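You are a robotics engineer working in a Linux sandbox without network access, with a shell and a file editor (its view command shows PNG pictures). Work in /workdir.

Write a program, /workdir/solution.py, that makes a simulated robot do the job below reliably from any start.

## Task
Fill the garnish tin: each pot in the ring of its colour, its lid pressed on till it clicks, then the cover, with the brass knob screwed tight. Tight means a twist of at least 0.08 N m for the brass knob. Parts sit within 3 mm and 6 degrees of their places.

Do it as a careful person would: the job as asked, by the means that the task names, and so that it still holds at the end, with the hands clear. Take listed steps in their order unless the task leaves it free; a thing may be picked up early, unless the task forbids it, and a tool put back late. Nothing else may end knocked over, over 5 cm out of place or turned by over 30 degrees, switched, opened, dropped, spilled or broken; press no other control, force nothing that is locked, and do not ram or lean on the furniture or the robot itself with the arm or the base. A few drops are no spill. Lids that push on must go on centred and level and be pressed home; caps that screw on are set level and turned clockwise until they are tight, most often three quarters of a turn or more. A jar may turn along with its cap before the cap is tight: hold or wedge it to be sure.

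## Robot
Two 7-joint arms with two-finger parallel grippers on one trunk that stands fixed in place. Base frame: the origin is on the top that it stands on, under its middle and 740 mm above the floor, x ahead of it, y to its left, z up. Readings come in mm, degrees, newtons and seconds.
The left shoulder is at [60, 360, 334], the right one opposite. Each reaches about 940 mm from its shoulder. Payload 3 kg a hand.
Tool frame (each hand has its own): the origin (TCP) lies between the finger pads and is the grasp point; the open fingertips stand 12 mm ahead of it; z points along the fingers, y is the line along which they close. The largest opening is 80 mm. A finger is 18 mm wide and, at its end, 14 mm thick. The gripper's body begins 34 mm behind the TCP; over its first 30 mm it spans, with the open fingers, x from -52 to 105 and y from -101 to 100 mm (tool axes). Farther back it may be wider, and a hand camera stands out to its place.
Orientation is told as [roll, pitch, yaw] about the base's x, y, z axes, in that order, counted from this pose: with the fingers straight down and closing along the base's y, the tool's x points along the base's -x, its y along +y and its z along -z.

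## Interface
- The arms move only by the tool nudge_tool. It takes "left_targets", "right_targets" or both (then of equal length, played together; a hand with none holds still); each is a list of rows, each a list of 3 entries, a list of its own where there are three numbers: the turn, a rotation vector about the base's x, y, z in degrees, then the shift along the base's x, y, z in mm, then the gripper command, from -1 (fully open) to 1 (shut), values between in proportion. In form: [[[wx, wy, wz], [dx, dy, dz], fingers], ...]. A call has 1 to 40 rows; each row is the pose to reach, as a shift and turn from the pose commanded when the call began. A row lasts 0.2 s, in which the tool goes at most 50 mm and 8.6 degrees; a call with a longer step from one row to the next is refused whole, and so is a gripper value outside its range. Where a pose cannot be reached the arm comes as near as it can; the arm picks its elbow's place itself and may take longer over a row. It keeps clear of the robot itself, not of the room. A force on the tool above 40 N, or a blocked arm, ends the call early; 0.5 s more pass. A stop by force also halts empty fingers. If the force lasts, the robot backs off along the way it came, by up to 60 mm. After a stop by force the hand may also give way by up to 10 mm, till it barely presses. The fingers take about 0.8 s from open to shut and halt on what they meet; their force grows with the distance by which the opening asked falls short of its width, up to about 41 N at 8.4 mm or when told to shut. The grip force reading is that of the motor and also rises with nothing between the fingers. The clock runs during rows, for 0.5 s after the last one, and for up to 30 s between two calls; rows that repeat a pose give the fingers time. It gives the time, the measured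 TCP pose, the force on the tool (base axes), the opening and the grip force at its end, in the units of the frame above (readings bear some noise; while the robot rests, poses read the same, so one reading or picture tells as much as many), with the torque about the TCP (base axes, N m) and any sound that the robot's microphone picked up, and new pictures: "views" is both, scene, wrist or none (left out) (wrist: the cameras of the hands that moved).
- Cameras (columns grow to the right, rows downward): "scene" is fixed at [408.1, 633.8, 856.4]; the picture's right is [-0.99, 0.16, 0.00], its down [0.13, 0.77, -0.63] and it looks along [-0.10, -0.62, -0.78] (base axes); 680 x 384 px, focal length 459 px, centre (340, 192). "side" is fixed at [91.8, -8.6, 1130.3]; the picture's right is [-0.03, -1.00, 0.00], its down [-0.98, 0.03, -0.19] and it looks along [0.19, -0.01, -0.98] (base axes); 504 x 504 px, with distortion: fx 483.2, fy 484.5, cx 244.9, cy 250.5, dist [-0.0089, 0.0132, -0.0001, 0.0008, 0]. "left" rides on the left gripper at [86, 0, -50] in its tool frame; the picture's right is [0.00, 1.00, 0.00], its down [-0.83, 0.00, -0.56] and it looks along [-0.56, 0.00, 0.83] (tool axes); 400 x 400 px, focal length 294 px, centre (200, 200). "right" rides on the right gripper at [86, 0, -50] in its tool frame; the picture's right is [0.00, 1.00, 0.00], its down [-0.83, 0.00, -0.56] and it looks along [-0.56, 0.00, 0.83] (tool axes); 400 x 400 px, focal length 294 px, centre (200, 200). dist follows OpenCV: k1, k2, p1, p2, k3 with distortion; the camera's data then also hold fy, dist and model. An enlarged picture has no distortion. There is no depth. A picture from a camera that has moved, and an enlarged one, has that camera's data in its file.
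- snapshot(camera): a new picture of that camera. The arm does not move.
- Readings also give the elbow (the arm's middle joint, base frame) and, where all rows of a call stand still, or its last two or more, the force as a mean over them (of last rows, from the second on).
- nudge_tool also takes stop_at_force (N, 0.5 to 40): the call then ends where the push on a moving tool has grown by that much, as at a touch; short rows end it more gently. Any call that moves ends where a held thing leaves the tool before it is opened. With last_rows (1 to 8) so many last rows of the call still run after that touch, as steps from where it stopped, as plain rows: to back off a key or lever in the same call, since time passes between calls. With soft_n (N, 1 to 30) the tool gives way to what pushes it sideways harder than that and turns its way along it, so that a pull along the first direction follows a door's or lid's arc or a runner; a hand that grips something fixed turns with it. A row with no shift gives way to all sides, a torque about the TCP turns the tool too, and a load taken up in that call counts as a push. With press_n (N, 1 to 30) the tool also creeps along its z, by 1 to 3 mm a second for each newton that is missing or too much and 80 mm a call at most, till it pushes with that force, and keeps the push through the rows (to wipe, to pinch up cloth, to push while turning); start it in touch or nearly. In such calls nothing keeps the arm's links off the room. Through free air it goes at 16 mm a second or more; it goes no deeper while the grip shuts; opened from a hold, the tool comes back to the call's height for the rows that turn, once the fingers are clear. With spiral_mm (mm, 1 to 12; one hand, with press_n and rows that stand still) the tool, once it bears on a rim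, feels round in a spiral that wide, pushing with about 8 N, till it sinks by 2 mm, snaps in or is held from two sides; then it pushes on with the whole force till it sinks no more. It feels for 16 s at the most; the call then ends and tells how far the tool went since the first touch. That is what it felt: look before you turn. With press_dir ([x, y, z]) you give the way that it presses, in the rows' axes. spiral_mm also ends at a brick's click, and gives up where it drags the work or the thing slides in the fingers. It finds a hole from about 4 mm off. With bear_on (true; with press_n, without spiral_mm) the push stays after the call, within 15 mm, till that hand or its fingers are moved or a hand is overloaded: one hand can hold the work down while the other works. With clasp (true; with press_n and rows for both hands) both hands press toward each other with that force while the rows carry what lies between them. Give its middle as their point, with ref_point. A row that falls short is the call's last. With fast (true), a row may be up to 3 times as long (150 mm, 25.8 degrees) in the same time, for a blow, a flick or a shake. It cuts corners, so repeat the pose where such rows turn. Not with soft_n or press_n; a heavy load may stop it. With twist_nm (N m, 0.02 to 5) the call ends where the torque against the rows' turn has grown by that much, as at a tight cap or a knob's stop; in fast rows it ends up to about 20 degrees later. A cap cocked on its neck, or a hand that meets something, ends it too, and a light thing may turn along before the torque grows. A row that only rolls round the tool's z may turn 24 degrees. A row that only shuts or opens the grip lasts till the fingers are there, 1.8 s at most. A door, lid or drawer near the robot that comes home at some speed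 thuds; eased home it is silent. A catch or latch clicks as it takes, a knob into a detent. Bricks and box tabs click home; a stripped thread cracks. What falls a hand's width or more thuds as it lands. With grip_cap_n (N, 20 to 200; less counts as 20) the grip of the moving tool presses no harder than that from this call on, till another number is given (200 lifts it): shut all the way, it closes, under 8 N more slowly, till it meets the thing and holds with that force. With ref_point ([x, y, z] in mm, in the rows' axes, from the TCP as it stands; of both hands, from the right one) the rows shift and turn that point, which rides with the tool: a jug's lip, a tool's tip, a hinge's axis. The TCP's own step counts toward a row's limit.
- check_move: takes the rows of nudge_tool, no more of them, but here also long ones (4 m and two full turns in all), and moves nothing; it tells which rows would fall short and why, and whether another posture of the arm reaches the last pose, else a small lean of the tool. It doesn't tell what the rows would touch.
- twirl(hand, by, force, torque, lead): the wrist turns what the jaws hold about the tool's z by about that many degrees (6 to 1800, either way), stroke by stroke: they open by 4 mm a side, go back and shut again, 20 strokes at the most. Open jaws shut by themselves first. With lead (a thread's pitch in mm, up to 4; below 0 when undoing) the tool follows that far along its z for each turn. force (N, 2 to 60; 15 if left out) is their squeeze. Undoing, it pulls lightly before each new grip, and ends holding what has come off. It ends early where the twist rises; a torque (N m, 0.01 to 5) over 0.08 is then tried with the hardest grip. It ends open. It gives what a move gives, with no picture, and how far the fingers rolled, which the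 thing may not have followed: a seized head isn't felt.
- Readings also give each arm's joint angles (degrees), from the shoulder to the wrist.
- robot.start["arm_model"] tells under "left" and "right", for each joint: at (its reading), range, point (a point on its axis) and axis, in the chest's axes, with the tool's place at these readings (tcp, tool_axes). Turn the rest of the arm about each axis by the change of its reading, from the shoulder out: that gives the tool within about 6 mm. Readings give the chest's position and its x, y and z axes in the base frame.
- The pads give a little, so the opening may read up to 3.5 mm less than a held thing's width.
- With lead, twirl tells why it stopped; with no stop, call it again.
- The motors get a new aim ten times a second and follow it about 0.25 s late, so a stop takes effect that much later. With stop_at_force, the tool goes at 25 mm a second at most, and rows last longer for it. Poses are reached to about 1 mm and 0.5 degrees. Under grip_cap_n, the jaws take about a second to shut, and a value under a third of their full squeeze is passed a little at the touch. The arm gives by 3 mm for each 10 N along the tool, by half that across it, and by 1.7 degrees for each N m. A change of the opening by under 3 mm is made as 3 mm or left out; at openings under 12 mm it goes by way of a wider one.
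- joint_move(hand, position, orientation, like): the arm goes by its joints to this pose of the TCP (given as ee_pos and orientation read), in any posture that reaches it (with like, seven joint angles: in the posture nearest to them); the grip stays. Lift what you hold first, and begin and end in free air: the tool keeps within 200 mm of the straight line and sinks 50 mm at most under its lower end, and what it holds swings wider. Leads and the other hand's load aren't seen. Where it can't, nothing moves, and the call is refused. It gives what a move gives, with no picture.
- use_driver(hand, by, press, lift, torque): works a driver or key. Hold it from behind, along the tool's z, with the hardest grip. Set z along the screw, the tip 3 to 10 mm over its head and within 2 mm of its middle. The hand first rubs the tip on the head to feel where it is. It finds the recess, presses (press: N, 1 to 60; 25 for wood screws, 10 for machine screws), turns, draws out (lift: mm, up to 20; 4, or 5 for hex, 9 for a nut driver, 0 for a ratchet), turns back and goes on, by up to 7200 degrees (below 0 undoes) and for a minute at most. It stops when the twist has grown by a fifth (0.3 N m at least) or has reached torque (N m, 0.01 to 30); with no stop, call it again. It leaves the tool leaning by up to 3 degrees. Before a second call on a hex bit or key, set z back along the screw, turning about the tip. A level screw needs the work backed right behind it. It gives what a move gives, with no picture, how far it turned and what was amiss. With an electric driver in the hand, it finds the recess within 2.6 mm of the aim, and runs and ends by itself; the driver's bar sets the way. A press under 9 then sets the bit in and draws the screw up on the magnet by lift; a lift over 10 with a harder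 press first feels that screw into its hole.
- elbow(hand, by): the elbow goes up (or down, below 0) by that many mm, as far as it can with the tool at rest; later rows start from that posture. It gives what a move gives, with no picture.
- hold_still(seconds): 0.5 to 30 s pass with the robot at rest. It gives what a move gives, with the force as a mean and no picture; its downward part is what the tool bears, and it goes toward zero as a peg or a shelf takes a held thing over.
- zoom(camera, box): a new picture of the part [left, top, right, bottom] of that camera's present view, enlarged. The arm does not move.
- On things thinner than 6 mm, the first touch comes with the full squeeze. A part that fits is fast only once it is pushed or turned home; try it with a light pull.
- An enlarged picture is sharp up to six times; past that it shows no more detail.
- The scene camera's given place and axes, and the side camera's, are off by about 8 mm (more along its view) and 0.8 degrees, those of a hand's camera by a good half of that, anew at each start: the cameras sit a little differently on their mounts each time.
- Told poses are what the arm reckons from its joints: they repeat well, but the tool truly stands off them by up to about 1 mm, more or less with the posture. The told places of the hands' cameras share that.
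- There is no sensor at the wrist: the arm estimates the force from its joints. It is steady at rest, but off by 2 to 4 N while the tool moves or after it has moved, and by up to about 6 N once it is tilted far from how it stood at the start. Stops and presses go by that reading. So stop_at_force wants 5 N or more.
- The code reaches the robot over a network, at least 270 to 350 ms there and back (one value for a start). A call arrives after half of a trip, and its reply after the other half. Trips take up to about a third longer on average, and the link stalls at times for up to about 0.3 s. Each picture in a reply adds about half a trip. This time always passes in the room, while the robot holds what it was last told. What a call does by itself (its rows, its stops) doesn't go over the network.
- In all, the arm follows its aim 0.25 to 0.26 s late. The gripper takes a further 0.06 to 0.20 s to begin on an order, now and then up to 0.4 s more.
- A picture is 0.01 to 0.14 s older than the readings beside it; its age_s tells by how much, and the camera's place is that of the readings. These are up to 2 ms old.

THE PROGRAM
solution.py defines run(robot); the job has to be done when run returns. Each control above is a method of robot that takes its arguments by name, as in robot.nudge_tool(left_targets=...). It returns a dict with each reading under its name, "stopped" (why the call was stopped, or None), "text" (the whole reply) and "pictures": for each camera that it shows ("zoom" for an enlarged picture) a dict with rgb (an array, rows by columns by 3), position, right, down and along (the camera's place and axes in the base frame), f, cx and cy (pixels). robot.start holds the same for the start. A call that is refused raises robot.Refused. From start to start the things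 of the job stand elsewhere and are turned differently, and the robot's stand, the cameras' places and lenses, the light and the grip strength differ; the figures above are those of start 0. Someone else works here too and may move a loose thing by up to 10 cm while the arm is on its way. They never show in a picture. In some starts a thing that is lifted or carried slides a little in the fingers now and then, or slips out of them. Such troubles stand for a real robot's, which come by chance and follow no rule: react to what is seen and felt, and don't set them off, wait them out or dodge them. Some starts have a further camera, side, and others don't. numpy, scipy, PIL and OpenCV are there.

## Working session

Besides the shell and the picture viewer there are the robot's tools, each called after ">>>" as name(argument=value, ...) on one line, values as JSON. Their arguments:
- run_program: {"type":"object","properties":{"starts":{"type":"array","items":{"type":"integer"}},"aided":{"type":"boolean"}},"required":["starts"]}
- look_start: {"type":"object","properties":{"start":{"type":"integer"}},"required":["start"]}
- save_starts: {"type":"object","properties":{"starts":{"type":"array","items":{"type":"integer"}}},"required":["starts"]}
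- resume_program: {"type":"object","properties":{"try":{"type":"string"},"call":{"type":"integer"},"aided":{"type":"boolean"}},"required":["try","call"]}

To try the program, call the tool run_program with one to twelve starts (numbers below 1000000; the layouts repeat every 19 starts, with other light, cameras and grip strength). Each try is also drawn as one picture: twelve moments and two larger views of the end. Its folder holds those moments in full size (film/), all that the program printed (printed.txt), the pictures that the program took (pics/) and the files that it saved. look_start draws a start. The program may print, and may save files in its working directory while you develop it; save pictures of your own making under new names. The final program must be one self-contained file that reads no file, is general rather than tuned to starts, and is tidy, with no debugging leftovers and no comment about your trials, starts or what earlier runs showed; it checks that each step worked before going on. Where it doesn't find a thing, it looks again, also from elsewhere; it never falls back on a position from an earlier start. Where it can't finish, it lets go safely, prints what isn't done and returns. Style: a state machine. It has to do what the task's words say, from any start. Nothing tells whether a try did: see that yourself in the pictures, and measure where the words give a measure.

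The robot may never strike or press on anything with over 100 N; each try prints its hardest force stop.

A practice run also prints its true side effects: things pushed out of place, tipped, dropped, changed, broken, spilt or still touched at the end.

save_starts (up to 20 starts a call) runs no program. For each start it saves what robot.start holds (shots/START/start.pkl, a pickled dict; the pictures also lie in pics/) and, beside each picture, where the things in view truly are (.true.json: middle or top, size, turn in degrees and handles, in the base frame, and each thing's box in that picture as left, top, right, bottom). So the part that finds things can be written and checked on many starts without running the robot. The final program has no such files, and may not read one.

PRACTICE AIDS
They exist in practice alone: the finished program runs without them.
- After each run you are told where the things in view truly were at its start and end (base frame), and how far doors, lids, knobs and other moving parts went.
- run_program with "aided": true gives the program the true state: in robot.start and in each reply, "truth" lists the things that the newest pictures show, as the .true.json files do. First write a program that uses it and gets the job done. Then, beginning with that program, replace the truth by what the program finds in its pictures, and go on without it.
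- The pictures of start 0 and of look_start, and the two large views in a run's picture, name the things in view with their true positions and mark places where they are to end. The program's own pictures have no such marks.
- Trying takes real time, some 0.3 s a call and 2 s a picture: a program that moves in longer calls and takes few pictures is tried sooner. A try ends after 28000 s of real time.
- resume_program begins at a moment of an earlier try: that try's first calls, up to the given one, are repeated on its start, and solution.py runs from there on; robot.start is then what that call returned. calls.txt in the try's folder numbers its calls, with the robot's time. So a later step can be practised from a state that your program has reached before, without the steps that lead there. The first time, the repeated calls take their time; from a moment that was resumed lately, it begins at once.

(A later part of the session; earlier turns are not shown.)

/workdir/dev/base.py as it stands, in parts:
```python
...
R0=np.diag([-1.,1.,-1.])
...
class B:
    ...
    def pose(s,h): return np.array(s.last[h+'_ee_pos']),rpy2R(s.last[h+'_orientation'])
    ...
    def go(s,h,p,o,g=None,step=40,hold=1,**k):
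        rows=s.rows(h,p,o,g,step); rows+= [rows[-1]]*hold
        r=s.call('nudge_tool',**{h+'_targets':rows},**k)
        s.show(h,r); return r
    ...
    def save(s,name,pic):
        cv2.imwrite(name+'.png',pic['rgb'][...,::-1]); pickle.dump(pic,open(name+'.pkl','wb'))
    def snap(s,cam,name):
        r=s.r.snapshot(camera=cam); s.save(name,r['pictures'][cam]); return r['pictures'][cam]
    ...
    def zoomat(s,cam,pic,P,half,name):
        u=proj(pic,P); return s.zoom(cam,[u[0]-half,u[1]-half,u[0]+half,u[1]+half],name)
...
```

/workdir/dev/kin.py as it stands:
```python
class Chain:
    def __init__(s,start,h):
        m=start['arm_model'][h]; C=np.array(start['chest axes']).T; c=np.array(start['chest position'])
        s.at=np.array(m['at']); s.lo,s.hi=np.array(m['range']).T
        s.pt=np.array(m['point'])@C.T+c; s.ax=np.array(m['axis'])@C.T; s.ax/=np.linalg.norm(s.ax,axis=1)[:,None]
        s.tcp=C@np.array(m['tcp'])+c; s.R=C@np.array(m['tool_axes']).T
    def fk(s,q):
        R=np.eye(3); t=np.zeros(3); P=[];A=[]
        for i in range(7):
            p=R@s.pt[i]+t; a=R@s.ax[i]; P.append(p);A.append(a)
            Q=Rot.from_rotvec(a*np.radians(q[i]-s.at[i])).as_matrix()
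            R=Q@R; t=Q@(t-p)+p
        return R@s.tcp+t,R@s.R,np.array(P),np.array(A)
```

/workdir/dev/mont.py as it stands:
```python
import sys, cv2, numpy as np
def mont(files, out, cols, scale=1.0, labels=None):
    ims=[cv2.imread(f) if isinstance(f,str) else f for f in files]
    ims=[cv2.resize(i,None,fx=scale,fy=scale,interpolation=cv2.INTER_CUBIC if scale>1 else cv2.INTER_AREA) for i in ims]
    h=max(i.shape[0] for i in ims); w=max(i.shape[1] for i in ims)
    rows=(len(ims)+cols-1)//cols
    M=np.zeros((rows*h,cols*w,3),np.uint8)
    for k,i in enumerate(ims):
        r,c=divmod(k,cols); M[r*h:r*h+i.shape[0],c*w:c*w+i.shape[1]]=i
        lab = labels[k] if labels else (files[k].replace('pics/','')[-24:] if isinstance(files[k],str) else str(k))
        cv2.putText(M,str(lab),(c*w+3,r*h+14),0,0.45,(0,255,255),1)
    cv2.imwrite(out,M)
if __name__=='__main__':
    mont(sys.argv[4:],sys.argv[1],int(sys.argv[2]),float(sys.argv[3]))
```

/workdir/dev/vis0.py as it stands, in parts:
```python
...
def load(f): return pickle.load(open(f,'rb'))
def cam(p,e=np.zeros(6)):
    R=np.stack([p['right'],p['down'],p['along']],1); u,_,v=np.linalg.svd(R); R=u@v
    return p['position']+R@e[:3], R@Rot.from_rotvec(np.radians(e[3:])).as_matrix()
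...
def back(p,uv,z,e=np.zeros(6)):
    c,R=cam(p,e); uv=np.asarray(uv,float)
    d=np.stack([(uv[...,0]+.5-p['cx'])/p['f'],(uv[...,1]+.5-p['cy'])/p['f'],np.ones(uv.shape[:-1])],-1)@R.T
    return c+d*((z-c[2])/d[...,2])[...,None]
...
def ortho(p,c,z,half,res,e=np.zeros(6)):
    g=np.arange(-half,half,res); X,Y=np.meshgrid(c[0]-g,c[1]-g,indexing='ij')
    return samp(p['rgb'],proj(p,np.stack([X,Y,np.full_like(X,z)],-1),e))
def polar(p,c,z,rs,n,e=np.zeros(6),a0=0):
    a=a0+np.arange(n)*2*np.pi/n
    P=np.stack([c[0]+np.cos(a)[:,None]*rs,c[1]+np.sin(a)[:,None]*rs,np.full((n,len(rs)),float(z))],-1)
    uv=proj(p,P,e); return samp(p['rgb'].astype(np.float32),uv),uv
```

View /workdir/view/a.png

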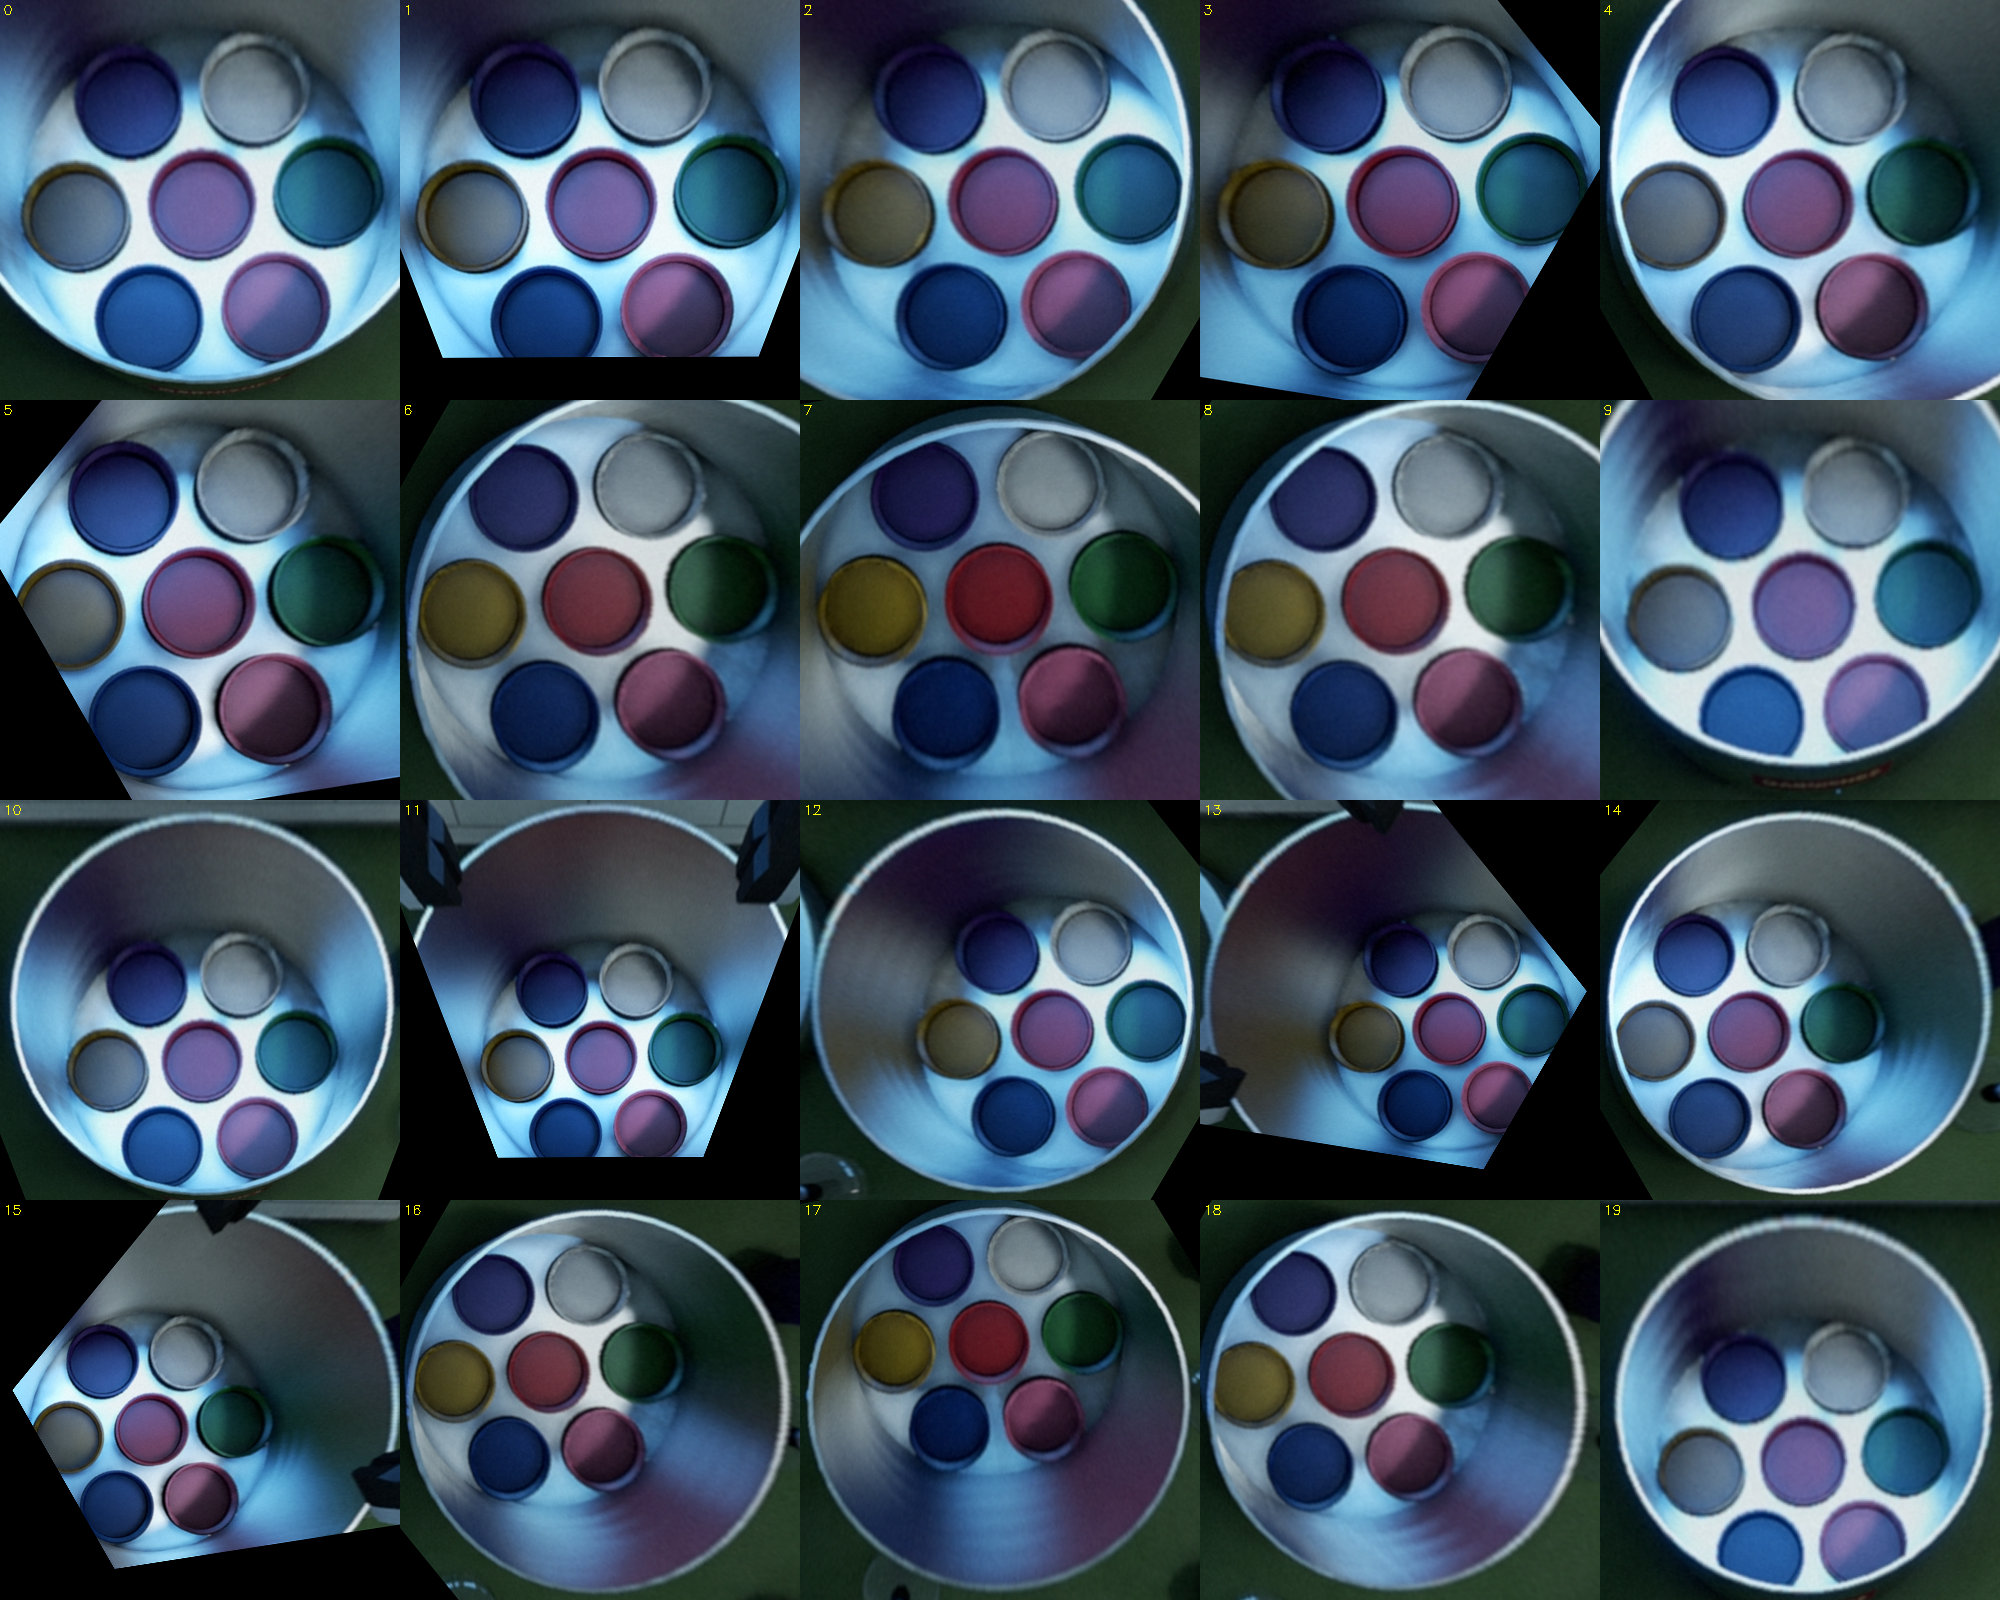

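```bash
cd /workdir/dev; cat > t1.py <<'E'
from vis0 import *
from mont import mont
D='../runs/003_start0/'
V=[load(D+'cal%d.pkl'%k) for k in range(10)]; Z=[load(D+'calz%d.pkl'%k) for k in range(10)]
def edges(p,c,z,r,w,n,e,mode,sel=None):
    rs=np.arange(r-w,r+w+1e-6,0.1); I,uv=polar(p,c,z,rs,n,e)
    H,W=p['rgb'].shape[:2]
    ok=((uv>2)&(uv<W-3)).all((1,2))
    I=np.sqrt(np.maximum(I,0))
    if mode=='ridge': G=-ndi.gaussian_filter1d(I.sum(2),8,axis=1,order=2,mode='nearest')
    else:
        g=ndi.gaussian_filter1d(I,2.5,axis=1,order=1,mode='nearest')
        G=g.sum(2)*mode
    k=G.argmax(1); ok&=(k>1)&(k<len(rs)-2)
    a=np.arange(n)*2*np.pi/n; cp=cam(p,e)[0]
    far=(np.cos(a)*(c[0]+r*np.cos(a)-cp[0])+np.sin(a)*(c[1]+r*np.sin(a)-cp[1]))/(cp[2]-z)
    if sel=='far': ok&=far>0.03
    if sel=='near': ok&=far<-0.03
    return uv[np.arange(n),k][ok]
x=np.array([0,0,0,0,0,0, 370,-24,-84,68,28,7,1.5,99,60.,28])
def cs(x): 
    a=np.radians(x[8]+60*np.arange(6)); return [x[6:8]]+[x[6:8]+x[9]*np.array([np.cos(t),np.sin(t)]) for t in a]
for it,w in enumerate([4,3,2,1.5,1.2]):
    obs=[]
    for p in V:
        obs.append((p,'rim',0,edges(p,x[6:8],x[14],x[13],2*w,120,x[:6],'ridge')))
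    for p in Z:
        for i,c in enumerate(cs(x)):
            obs.append((p,'far',i,edges(p,c,x[11],x[10],w,60,x[:6],1,'far')))
            obs.append((p,'near',i,edges(p,c,x[12],x[15],w,60,x[:6],1,'near')))
    def res(x,split=False):
        C=cs(x); out=[]
        for p,k,i,uv in obs:
            z,r={'rim':(x[14],x[13]),'far':(x[11],x[10]),'near':(x[12],x[15])}[k]
            out.append(np.linalg.norm(back(p,uv,z,x[:6])[:,:2]-C[i],axis=1)-r)
        return out if split else np.concatenate(out+[[10*(x[14]-60)]])
    s=least_squares(res,x,loss='cauchy',f_scale=.3); x=s.x
    print(np.round(x,2),np.median(abs(s.fun)))
for k in ('rim','far','near'):
    print(k,np.median(abs(np.concatenate([r for r,o in zip(res(x,True),obs) if o[1]==k]))))
np.save('e_left0.npy',x)
out=[]
for p in Z[:6]+[load('../runs/002_start0/tin2.pkl')]:
    out.append(ortho(p,x[6:8],x[11],34,.17,x[:6])[...,::-1].copy())
mont(out,'../view/a.png',4)
E
python3 t1.py
```

```text
[-1.0100e+00  5.3000e-01  9.9000e+00 -2.7000e-01  4.3000e-01 -1.2000e-01
  3.6947e+02 -2.3960e+01 -8.4160e+01  6.6390e+01  2.8250e+01  9.9100e+00
  4.6000e+00  9.9090e+01  6.0000e+01  2.8310e+01] 0.20160046574795487
[-9.8000e-01  6.2000e-01  1.0930e+01 -2.6000e-01  4.3000e-01 -1.1000e-01
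  3.6946e+02 -2.3970e+01 -8.4180e+01  6.6160e+01  2.8150e+01  1.0210e+01
  4.8100e+00  9.8600e+01  6.0000e+01  2.8230e+01] 0.18298697847494694
[-9.9000e-01  6.2000e-01  1.0950e+01 -2.6000e-01  4.3000e-01 -1.2000e-01
  3.6945e+02 -2.3970e+01 -8.4180e+01  6.6150e+01  2.8150e+01  1.0220e+01
  4.8200e+00  9.8600e+01  6.0000e+01  2.8240e+01] 0.19714641354197227
[-9.8000e-01  6.2000e-01  1.0930e+01 -2.6000e-01  4.3000e-01 -1.2000e-01
  3.6945e+02 -2.3980e+01 -8.4180e+01  6.6150e+01  2.8160e+01  1.0190e+01
  4.8200e+00  9.8600e+01  6.0000e+01  2.8240e+01] 0.19103520561225196
[-9.8000e-01  6.0000e-01  1.0950e+01 -2.6000e-01  4.3000e-01 -1.3000e-01
  3.6945e+02 -2.3980e+01 -8.4180e+01  6.6140e+01  2.8170e+01  1.0160e+01
  4.8200e+00  9.8590e+01  6.0000e+01  2.8240e+01] 0.17803184707099717
rim 0.1928244979376359
far 0.17811019661070304
near 0.10952168636890391
```

View /workdir/view/a.png

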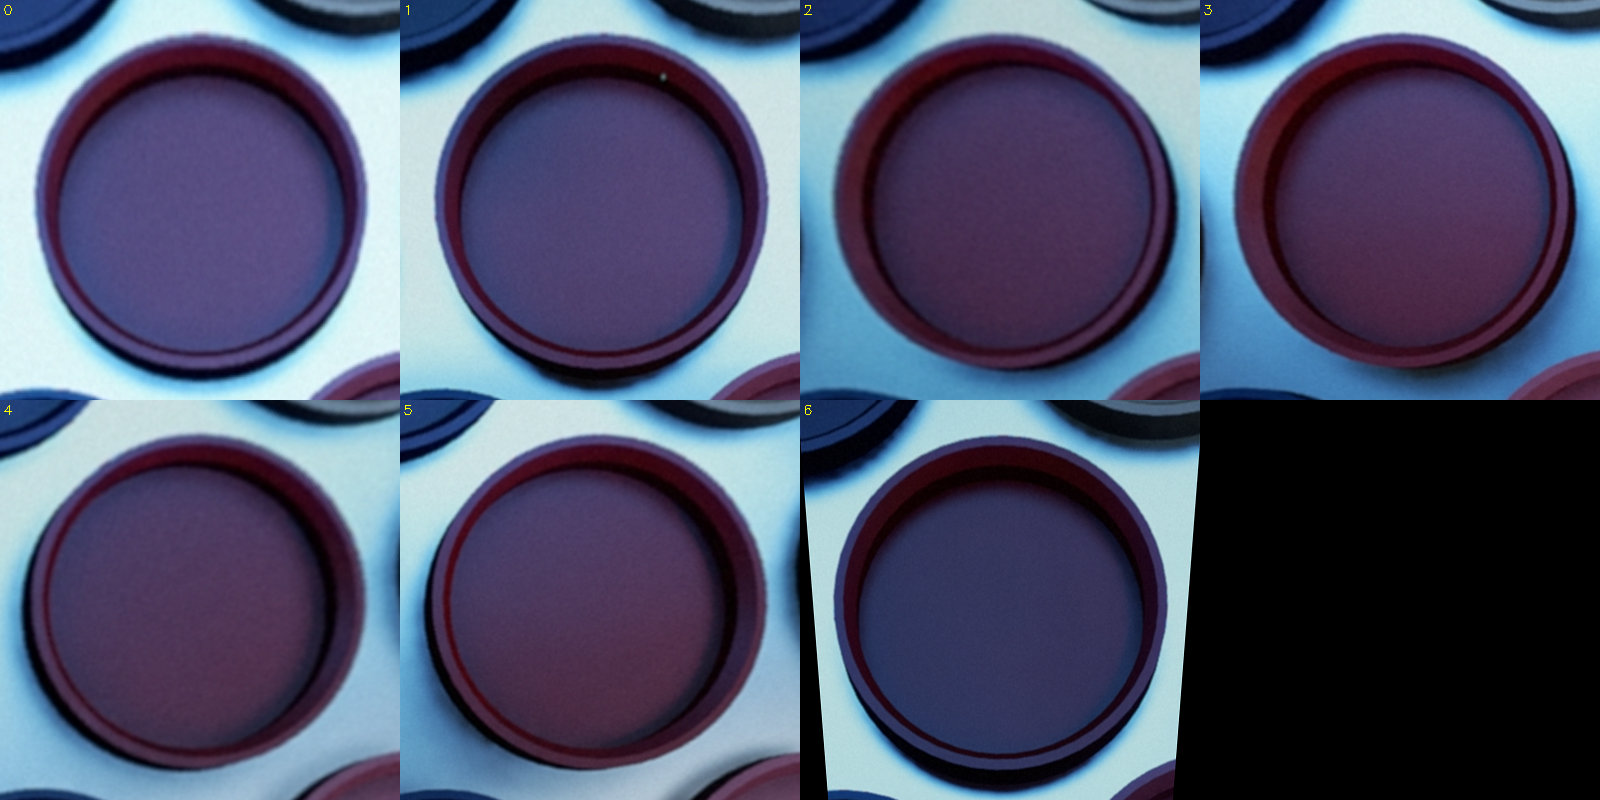

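```bash
cd /workdir; cat dev/base.py dev/kin.py > solution.py; cat >> solution.py <<'E'
def tl(yaw,tilt):
    return Rot.from_euler('z',yaw,degrees=True).as_matrix()@Rot.from_euler('y',tilt,degrees=True).as_matrix()@R0
def run(robot):
    b=B(robot); h='right'
    def tr(n): print([ (t['name'],t['centre'],t['tilt'],t['foot_top_z']) for t in b.last.get('truth',[]) if n in t['name']])
    b.go('left',[500,360,300],[0,0,0])
    b.go(h,[420,-200,220],[0,0,0])
    T=np.array([370,-24,0.]); k=0
    for yaw,z,back in [(0,150,20),(80,150,20),(160,150,20),(80,230,60)]:
        d=np.array([np.cos(np.radians(yaw)),np.sin(np.radians(yaw)),0])
        b.go(h,T-d*back+[0,0,z],[0,0,yaw],hold=2)
        p=b.snap(h,'cal%d'%k); b.zoomat(h,p,T,110,'calz%d'%k); k+=1
    b.go(h,[450,-325,150],[0,0,0])
    for k,(pos,yaw,tilt) in enumerate([([470,-325,50],0,0),([470,-355,50],70,-25),([500,-325,80],0,20)]):
        b.go(h,pos,tl(yaw,tilt),hold=2); p=b.snap(h,'knob%d'%k); b.zoomat(h,p,[474,-325,10],60,'knobz%d'%k)
    b.go(h,[426,-200,100],[0,0,0])
    b.go(h,[426,-200,70],[0,0,36],hold=2); p=b.snap(h,'pot0')
    b.go(h,[426,-200,30],[0,0,36],hold=2); p=b.snap(h,'pot1')
    b.go(h,[426,-200,30],[0,0,36],g=1,hold=6,grip_cap_n=20); p=b.snap(h,'pot2')
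    b.go(h,[426,-200,120],[0,0,36]); p=b.snap(h,'pot3'); tr('raisin')
    a=np.radians(35.8); c=np.array([369.5+66*np.cos(a),-24+66*np.sin(a),0])
    b.go(h,c+[0,0,120],[0,0,36]); p=b.snap(h,'pot4')
    b.go(h,c+[0,0,46],[0,0,36],hold=2); p=b.snap(h,'pot5'); tr('raisin')
    b.go(h,c+[0,0,26],[0,0,36],step=1.5,stop_at_force=6); p=b.snap(h,'pot6'); tr('raisin')
    b.go(h,b.pose(h)[0],[0,0,36],g=-0.35,hold=4); p=b.snap(h,'pot7'); tr('raisin')
    b.go(h,c+[0,0,110],[0,0,36]); p=b.snap(h,'pot8'); tr('raisin')
    L=np.array([327,-190,0.])
    b.go(h,L+[0,0,110],[0,0,90],g=0)
    b.go(h,L+[0,0,50],[0,0,90],hold=2);  p=b.snap(h,'lid0'); b.zoomat(h,p,L+[0,0,10],90,'lidz0')
    b.go(h,L+[0,0,22],[0,0,90],hold=2,step=10);  p=b.snap(h,'lid1')
    b.go(h,L+[0,0,10],[0,0,90],step=1,stop_at_force=5);  p=b.snap(h,'lid2')
    b.go(h,b.pose(h)[0]+[0,0,1.5],[0,0,90])
    b.go(h,b.pose(h)[0],[0,0,90],g=1,hold=6,grip_cap_n=200);  p=b.snap(h,'lid3')
    b.go(h,L+[0,0,120],[0,0,90]);  p=b.snap(h,'lid4'); tr('lid')
    b.go(h,c+[0,0,120],[0,0,36]);  p=b.snap(h,'lid5')
    b.go(h,c+[0,0,70],[0,0,36],hold=2);  p=b.snap(h,'lid6'); tr('lid')
    b.go(h,c+[0,0,45],[0,0,36],step=1,stop_at_force=5);  p=b.snap(h,'lid7'); tr('lid')
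    for i in range(8):
        r=b.go(h,b.pose(h)[0],[0,0,36],hold=6,press_n=5+3*i); print(r.keys()-robot.start.keys())
    p=b.snap(h,'lid8'); tr('lid')
    b.go(h,b.pose(h)[0],[0,0,36],g=0.3,hold=4)
    b.go(h,c+[0,0,100],[0,0,36]); p=b.snap(h,'lid9'); b.zoomat(h,p,c+[0,0,40],100,'lidz9'); tr('lid'); tr('raisin'); tr('tin')
E
```

```text
(no output)
```

>>> run_program(starts=[0], aided=true)

```text
start 0: the program ran to its end; ended at 110 s after 75 calls; force stops 1, the hardest at 58 N; side effects: none; picture: runs/004_start0/film.png
truly, at the start (base frame, mm): garnish tin middle [370.0, -24.0, 30.0], turned -84.0 degrees; candied fruit pot middle [200.0, -331.0, 18.0], turned 74.0 degrees; pistachio pot middle [180.0, -202.0, 18.0], turned -16.0 degrees; coconut pot middle [593.0, -320.0, 18.0], turned 115.0 degrees; raisin pot middle [426.0, -200.0, 18.0], turned -10.0 degrees; cashew pot middle [399.0, -459.0, 18.0], turned 53.0 degrees; almond pot middle [291.0, -342.0, 18.0], turned 64.0 degrees; rose petal pot middle [71.0, -230.0, 18.0], turned -11.0 degrees; tin cover middle [416.0, 239.0, 18.0], turned -91.0 degrees; pot lid middle [222.0, 328.0, 10.0], turned -170.0 degrees; pot lid middle [256.0, 141.0, 10.0], turned -117.0 degrees; pot lid middle [97.0, 184.0, 10.0], turned 48.0 degrees; pot lid middle [197.0, 36.0, 10.0], turned -116.0 degrees; pot lid middle [149.0, -71.0, 10.0], turned -149.0 degrees; pot lid middle [327.0, -190.0, 10.0], turned 84.0 degrees; pot lid middle [245.0, -426.0, 10.0], turned -108.0 degrees
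truly, at the end (base frame, mm): garnish tin middle [370.0, -24.0, 30.0], turned -84.0 degrees; candied fruit pot middle [200.0, -331.0, 18.0], turned 74.0 degrees; pistachio pot middle [180.0, -202.0, 18.0], turned -16.0 degrees; coconut pot middle [593.0, -320.0, 18.0], turned 115.0 degrees; raisin pot middle [425.0, 15.0, 22.0], turned -10.0 degrees; cashew pot middle [399.0, -459.0, 18.0], turned 53.0 degrees; almond pot middle [291.0, -342.0, 18.0], turned 64.0 degrees; rose petal pot middle [71.0, -230.0, 18.0], turned -11.0 degrees; tin cover middle [416.0, 239.0, 18.0], turned -91.0 degrees; pot lid middle [222.0, 328.0, 10.0], turned -170.0 degrees; pot lid middle [256.0, 141.0, 10.0], turned -117.0 degrees; pot lid middle [97.0, 184.0, 10.0], turned 48.0 degrees; pot lid middle [197.0, 36.0, 10.0], turned -116.0 degrees; pot lid middle [149.0, -71.0, 10.0], turned -149.0 degrees; pot lid middle [425.0, 15.0, 44.0], turned 32.0 degrees; pot lid middle [245.0, -426.0, 10.0], turned -108.0 degrees
tool's z of: [150.0, -200.0]"]
{'left_mean force', "right joints allow a turn about the tool's z of", 'right_mean force'}
right t 102.3 [423.9, 14.6, 56.6] [0.1, 0.1, 36.0] F [-5.4, -6.9, 23.5] M [0.24, 0.06, 0.0] op 12.3 41.3 q [-87.9, -35.2, 137.7, 128.7, 46.3, 32.6, -22.0] None ["right joints allow a turn about the tool's z of: [150.0, -200.0]"]
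{'left_mean force', "right joints allow a turn about the tool's z of", 'right_mean force'}
right t 104.7 [423.9, 14.7, 56.6] [-0.1, -0.3, 36.0] F [-6.3, -7.3, 26.3] M [0.29, 0.17, 0.02] op 12.3 41.3 q [-87.7, -35.2, 137.7, 128.9, 46.5, 32.0, -22.0] None ["right joints allow a turn about the tool's z of: [150.0, -200.0]"]
{'left_mean force', "right joints allow a turn about the tool's z of", 'right_mean force'}
[('pot lid', [222.0, 328.0, 10.0], 0, [0.0, 20.0]), ('pot lid', [256.0, 141.0, 10.0], 0, [0.0, 20.0]), ('pot lid', [97.0, 184.0, 10.0], 0, [0.0, 20.0]), ('pot lid', [197.0, 36.0, 10.0], 0, [0.0, 20.0]), ('pot lid', [149.0, -71.0, 10.0], 0, [0.0, 20.0]), ('pot lid', [424.0, 15.0, 44.0], 0, [34.0, 54.0]), ('pot lid', [245.0, -426.0, 10.0], 0, [0.0, 20.0])]
right t 107.3 [423.3, 14.8, 55.5] [-0.2, 0.1, 36.1] F [0.3, -0.2, 2.0] M [0.19, -0.02, 0.1] op 20.4 0.5 q [-87.6, -35.4, 137.6, 128.7, 46.5, 32.5, -22.0] stopped in row 2 (right hand): the force on the tool passed its limit at 58 N (the readings are from after the stop); the commanded pose is now the measured one ["right joints allow a turn about the tool's z of: [150.0, -200.0]", 'stops so far: 1, the hardest at 58 N', 'stopped in row 2 (right hand): the force on the tool passed its limit at 58 N (the readings are from after the stop); the commanded pose is now the measured one']
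right t 108.7 [424.2, 14.6, 99.8] [-0.2, 0.0, 36.1] F [1.0, -0.4, -0.7] M [0.21, 0.13, -0.08] op 27.6 0.1 q [-81.9, -30.2, 130.3, 130.5, 40.3, 36.0, -17.9] None ["right joints allow a turn about the tool's z of: [150.0, -210.0]", 'stops so far: 1, the hardest at 58 N']
[('pot lid', [222.0, 328.0, 10.0], 0, [0.0, 20.0]), ('pot lid', [256.0, 141.0, 10.0], 0, [0.0, 20.0]), ('pot lid', [97.0, 184.0, 10.0], 0, [0.0, 20.0]), ('pot lid', [197.0, 36.0, 10.0], 0, [0.0, 20.0]), ('pot lid', [149.0, -71.0, 10.0], 0, [0.0, 20.0]), ('pot lid', [425.0, 15.0, 44.0], 0, [34.0, 54.0]), ('pot lid', [245.0, -426.0, 10.0], 0, [0.0, 20.0])]
[('raisin pot', [425.0, 15.0, 22.0], 0, [4.0, 40.0])]
[('garnish tin', [370.0, -24.0, 30.0], 0, [0.0, 60.0]), ('tin cover', [416.0, 239.0, 18.0], 0, [0.0, 36.0])]
```

```bash
cd /workdir/runs/004_start0; sed -e 's/"right joints allow[^"]*"//' printed.txt | grep -v "^{" | cut -c1-420; python3 ../../dev/mont.py ../../view/a.png 5 1 knob?.png knobz?.png pot?.png;  python3 ../../dev/mont.py ../../view/b.png 4 1.25 lid?.png lidz?.png
```

```text
left t 2.5 [499.9, 360.4, 300.0] [0.0, 0.0, -0.2] F [0.7, 0.8, 1.3] M [-0.22, 0.1, 0.08] op 80.1 0.1 q [9.9, -16.5, -9.7, 141.4, -3.4, 55.0, 2.4] None ["left joints allow a turn about the tool's z of: [250.0, -120.0]"]
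right t 5.3 [419.9, -200.3, 220.4] [0.0, -0.1, 0.0] F [1.7, 0.1, 0.0] M [0.12, 0.06, -0.1] op 80.1 0.1 q [12.9, -16.8, 11.6, 155.0, 4.9, 41.6, 20.3] None []
right t 7.8 [349.7, -23.8, 149.6] [0.0, 0.0, 0.0] F [-0.1, -0.7, -0.4] M [0.07, -0.02, -0.08] op 80.1 0.2 q [21.7, 1.9, 27.3, 148.2, -1.8, 30.2, 50.5] None []
right t 12.2 [367.1, -43.9, 149.7] [-0.1, 0.0, 80.0] F [-0.9, 1.1, 0.9] M [-0.1, -0.12, 0.0] op 80.1 0.0 q [18.3, 1.4, 27.4, 148.8, -1.4, 29.9, -33.2] None []
right t 16.6 [388.8, -30.5, 150.3] [0.2, 0.0, 160.1] F [1.0, -0.3, -1.3] M [0.08, 0.13, -0.07] op 80.1 0.1 q [14.6, 5.3, 29.9, 144.0, -5.2, 31.6, -111.3] None []
right t 21.0 [359.0, -83.0, 230.0] [-0.1, 0.1, 80.0] F [2.0, 0.5, -0.4] M [0.0, 0.2, -0.03] op 80.1 0.1 q [13.0, -17.5, 30.8, 151.7, 12.6, 44.1, -46.5] None []
right t 25.2 [450.0, -325.1, 150.0] [0.1, 0.2, 0.2] F [-0.1, 0.0, -0.1] M [0.17, -0.03, 0.04] op 80.1 0.0 q [-15.7, -6.2, 21.7, 157.6, 5.1, 28.5, 1.2] None []
right t 27.0 [470.3, -324.9, 49.9] [-0.1, -0.3, -0.3] F [1.2, 0.4, 0.7] M [0.11, 0.14, -0.02] op 80.1 0.1 q [-14.6, 16.6, 15.1, 152.0, -20.6, 12.4, 20.4] None []
right t 31.2 [470.4, -355.4, 49.9] [0.1, -25.0, 70.2] F [-0.1, 1.1, 0.1] M [0.16, 0.09, -0.04] op 80.1 0.1 q [-76.0, 39.4, 52.6, 152.4, -44.6, 8.1, -55.1] None []
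right t 35.6 [499.4, -324.4, 79.9] [0.0, 20.2, -0.1] F [-1.5, 0.5, 1.1] M [0.13, -0.24, 0.03] op 80.1 0.0 q [-37.9, 24.8, 40.5, 133.3, -19.5, 50.0, 18.4] None []
right t 38.5 [425.8, -200.4, 100.3] [-0.2, -0.2, -0.1] F [1.0, -0.4, 0.4] M [0.12, 0.18, 0.12] op 80.1 0.1 q [-29.3, 7.3, 49.4, 155.9, -17.2, 20.0, 36.1] None []
right t 40.7 [426.7, -200.2, 70.0] [-0.3, 0.1, 35.9] F [-0.7, -0.6, 1.2] M [0.11, -0.08, 0.11] op 80.1 0.2 q [-28.9, 16.5, 44.5, 153.1, -39.0, 19.0, 15.9] None []
right t 42.8 [425.7, -200.0, 30.2] [0.3, 0.1, 35.9] F [-0.4, -0.9, 0.8] M [0.4, 0.0, 0.02] op 80.1 0.1 q [-18.9, 24.2, 31.7, 149.6, -52.0, 15.5, 25.6] None []
right t 45.5 [425.6, -200.0, 30.1] [0.0, -0.3, 36.4] F [-0.4, -1.0, 1.4] M [0.22, 0.03, -0.01] op 47.1 20.3 q [-18.2, 24.0, 30.9, 149.7, -53.1, 15.0, 26.2] None []
right t 47.7 [426.3, -199.6, 119.3] [0.0, 0.1, 35.9] F [0.2, -0.7, 1.0] M [0.15, -0.07, -0.02] op 47.1 19.9 q [-46.2, 2.6, 68.5, 156.2, -6.3, 23.1, -7.8] None []
[('raisin pot', [427.0, -199.0, 107.0], 0, [89.0, 126.0])]
right t 50.4 [423.0, 15.2, 119.9] [0.1, 0.1, 35.9] F [-1.1, -0.1, -0.2] M [0.13, -0.19, 0.0] op 47.1 20.2 q [-6.7, 26.2, 50.7, 131.3, -34.7, 36.8, 34.1] None []
right t 52.5 [423.0, 13.5, 46.3] [0.1, 0.1, 35.9] F [2.2, -0.3, -0.4] M [0.12, 0.19, -0.02] op 47.1 20.2 q [2.6, 35.2, 38.9, 128.8, -45.3, 30.5, 41.1] None []
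[('raisin pot', [423.0, 14.0, 34.0], 0, [16.0, 53.0])]
right t 56.2 [423.7, 14.3, 33.9] [-0.3, -0.2, 35.9] F [1.3, -1.0, 2.2] M [0.06, 0.1, -0.06] op 47.1 20.2 q [4.6, 36.7, 36.6, 128.0, -47.3, 29.4, 42.8] stopped in row 11 (right hand): the force on the tool changed by as much as was asked; the commanded pose now lies on the row's line, as far along as the tool got [, "stopped in row 11 (right hand): the force on the tool changed by as much as was asked; the commanded p
[('raisin pot', [424.0, 15.0, 22.0], 0, [4.0, 40.0])]
right t 58.6 [423.5, 14.7, 33.9] [0.1, 0.1, 35.9] F [1.3, -0.8, 2.0] M [0.12, 0.1, -0.04] op 54.0 0.2 q [4.2, 36.9, 37.0, 127.9, -46.8, 29.7, 42.1] None []
[('raisin pot', [424.0, 15.0, 22.0], 0, [4.0, 40.0])]
right t 60.5 [422.5, 14.2, 110.0] [0.1, 0.1, 36.4] F [0.1, 0.0, 0.7] M [0.11, 0.06, -0.03] op 54.0 0.0 q [-4.3, 26.7, 47.9, 131.4, -34.9, 35.3, 33.7] None []
[('raisin pot', [424.0, 15.0, 22.0], 0, [4.0, 40.0])]
right t 63.5 [327.2, -188.9, 110.5] [-0.3, 0.0, 90.1] F [2.0, 0.4, 0.2] M [0.07, 0.35, 0.02] op 40.2 0.0 q [-85.4, 21.1, 104.1, 167.5, -51.1, 26.8, -22.6] None []
right t 65.7 [327.6, -190.7, 49.8] [0.3, -0.1, 90.0] F [0.7, -0.1, 0.4] M [0.1, 0.03, 0.05] op 40.2 0.0 q [-25.4, 14.0, 42.5, 163.9, -58.2, 11.0, -16.0] None []
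right t 68.5 [326.5, -190.3, 22.1] [-0.3, 0.0, 90.0] F [-0.7, -0.5, 0.4] M [0.23, -0.09, 0.02] op 40.2 0.0 q [-15.0, 21.1, 29.8, 158.9, -77.8, 10.6, 0.7] None []
right t 70.3 [326.4, -190.4, 21.5] [-0.2, 0.0, 90.0] F [-0.7, -0.3, -0.1] M [0.16, -0.09, 0.05] op 40.2 0.0 q [-14.9, 21.3, 29.7, 158.8, -78.0, 10.6, 0.9] stopped in row 2 (right hand): the force on the tool changed by as much as was asked; the commanded pose now lies on the row's line, as far along as the tool got [, "stopped in row 2 (right hand): the force on the tool changed by as much as was asked; the commanded
right t 72.0 [326.4, -190.3, 22.6] [0.2, -0.1, 90.0] F [-0.9, -0.1, 0.2] M [0.04, -0.03, 0.01] op 40.2 0.0 q [-15.7, 21.1, 30.4, 159.2, -75.8, 10.7, -1.4] None []
right t 74.3 [326.4, -190.3, 22.8] [-0.2, 0.0, 90.0] F [0.0, -0.8, 1.2] M [0.15, 0.07, 0.02] op 12.3 41.4 q [-15.1, 20.9, 29.9, 159.1, -77.3, 10.5, 0.2] None []
right t 77.2 [326.8, -190.2, 120.3] [0.2, 0.3, 89.6] F [1.1, -1.1, -0.7] M [0.18, 0.07, 0.1] op 12.3 40.8 q [-96.9, 18.6, 118.3, 168.7, -40.1, 26.2, -29.8] None []
[('pot lid', [222.0, 328.0, 10.0], 0, [0.0, 20.0]), ('pot lid', [256.0, 141.0, 10.0], 0, [0.0, 20.0]), ('pot lid', [97.0, 184.0, 10.0], 0, [0.0, 20.0]), ('pot lid', [197.0, 36.0, 10.0], 0, [0.0, 20.0]), ('pot lid', [149.0, -71.0, 10.0], 0, [0.0, 20.0]), ('pot lid', [327.0, -190.0, 108.0], 0, [97.0, 118.0]), ('pot lid', [245.0, -426.0, 10.0], 0, [0.0, 20.0])]
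right t 80.2 [422.9, 15.3, 120.1] [0.0, -0.2, 36.3] F [0.4, -0.8, 0.3] M [0.06, -0.04, 0.04] op 12.3 41.7 q [-79.6, -27.1, 127.6, 131.3, 36.7, 37.1, -15.8] None []
right t 82.3 [422.8, 14.5, 69.9] [0.0, -0.1, 35.9] F [-0.1, 0.3, 1.0] M [0.19, 0.01, 0.02] op 12.3 41.2 q [-86.5, -33.2, 136.1, 129.7, 44.1, 32.9, -20.3] None []
[('pot lid', [222.0, 328.0, 10.0], 0, [0.0, 20.0]), ('pot lid', [256.0, 141.0, 10.0], 0, [0.0, 20.0]), ('pot lid', [97.0, 184.0, 10.0], 0, [0.0, 20.0]), ('pot lid', [197.0, 36.0, 10.0], 0, [0.0, 20.0]), ('pot lid', [149.0, -71.0, 10.0], 0, [0.0, 20.0]), ('pot lid', [423.0, 15.0, 57.0], 0, [47.0, 67.0]), ('pot lid', [245.0, -426.0, 10.0], 0, [0.0, 20.0])]
right t 86.3 [423.5, 14.1, 58.0] [0.0, -0.1, 35.9] F [0.1, -0.9, 2.1] M [0.33, -0.03, 0.03] op 12.3 40.2 q [-87.9, -34.8, 137.8, 129.1, 45.9, 32.1, -21.6] stopped in row 13 (right hand): the force on the tool changed by as much as was asked; the commanded pose now lies on the row's line, as far along as the tool got [, "stopped in row 13 (right hand): the force on the tool changed by as much as was asked; the command
[('pot lid', [222.0, 328.0, 10.0], 0, [0.0, 20.0]), ('pot lid', [256.0, 141.0, 10.0], 0, [0.0, 20.0]), ('pot lid', [97.0, 184.0, 10.0], 0, [0.0, 20.0]), ('pot lid', [197.0, 36.0, 10.0], 0, [0.0, 20.0]), ('pot lid', [149.0, -71.0, 10.0], 0, [0.0, 20.0]), ('pot lid', [424.0, 15.0, 45.0], 0, [35.0, 55.0]), ('pot lid', [245.0, -426.0, 10.0], 0, [0.0, 20.0])]
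right t 89.0 [423.7, 14.4, 58.0] [0.0, -0.1, 35.9] F [-0.2, -1.2, 4.8] M [0.33, -0.02, 0.03] op 12.3 41.4 q [-87.9, -34.8, 137.8, 129.0, 46.0, 32.2, -21.6] None []
right t 91.3 [423.9, 15.0, 57.8] [-0.1, 0.0, 36.2] F [-1.9, -2.4, 7.3] M [0.41, 0.04, 0.0] op 12.3 40.5 q [-87.8, -35.0, 137.7, 128.8, 45.8, 32.4, -21.7] None []
right t 93.5 [424.0, 15.1, 57.7] [-0.1, 0.0, 36.2] F [-2.6, -3.0, 11.8] M [0.35, 0.02, 0.04] op 12.6 41.6 q [-87.8, -35.0, 137.7, 128.8, 45.8, 32.4, -21.7] None []
right t 95.7 [423.7, 14.7, 56.7] [0.2, 0.2, 35.7] F [-2.0, -4.6, 12.5] M [0.36, -0.12, 0.0] op 12.3 41.3 q [-88.0, -35.1, 137.8, 128.7, 46.3, 32.6, -21.6] None [, 'heard: snap']
right t 97.9 [423.7, 14.6, 56.7] [0.0, -0.2, 36.1] F [-3.7, -5.8, 17.2] M [0.32, 0.06, -0.1] op 12.3 41.0 q [-87.9, -35.1, 137.8, 128.9, 46.3, 32.1, -22.1] None []
right t 100.1 [423.8, 14.6, 56.6] [0.1, 0.2, 36.0] F [-4.0, -5.5, 18.0] M [0.22, 0.06, -0.01] op 12.3 41.0 q [-87.9, -35.2, 137.7, 128.7, 46.2, 32.7, -21.9] None []
right t 102.3 [423.9, 14.6, 56.6] [0.1, 0.1, 36.0] F [-5.4, -6.9, 23.5] M [0.24, 0.06, 0.0] op 12.3 41.3 q [-87.9, -35.2, 137.7, 128.7, 46.3, 32.6, -22.0] None []
right t 104.7 [423.9, 14.7, 56.6] [-0.1, -0.3, 36.0] F [-6.3, -7.3, 26.3] M [0.29, 0.17, 0.02] op 12.3 41.3 q [-87.7, -35.2, 137.7, 128.9, 46.5, 32.0, -22.0] None []
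[('pot lid', [222.0, 328.0, 10.0], 0, [0.0, 20.0]), ('pot lid', [256.0, 141.0, 10.0], 0, [0.0, 20.0]), ('pot lid', [97.0, 184.0, 10.0], 0, [0.0, 20.0]), ('pot lid', [197.0, 36.0, 10.0], 0, [0.0, 20.0]), ('pot lid', [149.0, -71.0, 10.0], 0, [0.0, 20.0]), ('pot lid', [424.0, 15.0, 44.0], 0, [34.0, 54.0]), ('pot lid', [245.0, -426.0, 10.0], 0, [0.0, 20.0])]
right t 107.3 [423.3, 14.8, 55.5] [-0.2, 0.1, 36.1] F [0.3, -0.2, 2.0] M [0.19, -0.02, 0.1] op 20.4 0.5 q [-87.6, -35.4, 137.6, 128.7, 46.5, 32.5, -22.0] stopped in row 2 (right hand): the force on the tool passed its limit at 58 N (the readings are from after the stop); the commanded pose is now the measured one [, 'stops so far: 1, the hardest at 58 N', 'stopped in row 2 (right hand): the force on the tool passed i
right t 108.7 [424.2, 14.6, 99.8] [-0.2, 0.0, 36.1] F [1.0, -0.4, -0.7] M [0.21, 0.13, -0.08] op 27.6 0.1 q [-81.9, -30.2, 130.3, 130.5, 40.3, 36.0, -17.9] None [, 'stops so far: 1, the hardest at 58 N']
[('pot lid', [222.0, 328.0, 10.0], 0, [0.0, 20.0]), ('pot lid', [256.0, 141.0, 10.0], 0, [0.0, 20.0]), ('pot lid', [97.0, 184.0, 10.0], 0, [0.0, 20.0]), ('pot lid', [197.0, 36.0, 10.0], 0, [0.0, 20.0]), ('pot lid', [149.0, -71.0, 10.0], 0, [0.0, 20.0]), ('pot lid', [425.0, 15.0, 44.0], 0, [34.0, 54.0]), ('pot lid', [245.0, -426.0, 10.0], 0, [0.0, 20.0])]
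[('raisin pot', [425.0, 15.0, 22.0], 0, [4.0, 40.0])]
[('garnish tin', [370.0, -24.0, 30.0], 0, [0.0, 60.0]), ('tin cover', [416.0, 239.0, 18.0], 0, [0.0, 36.0])]
```

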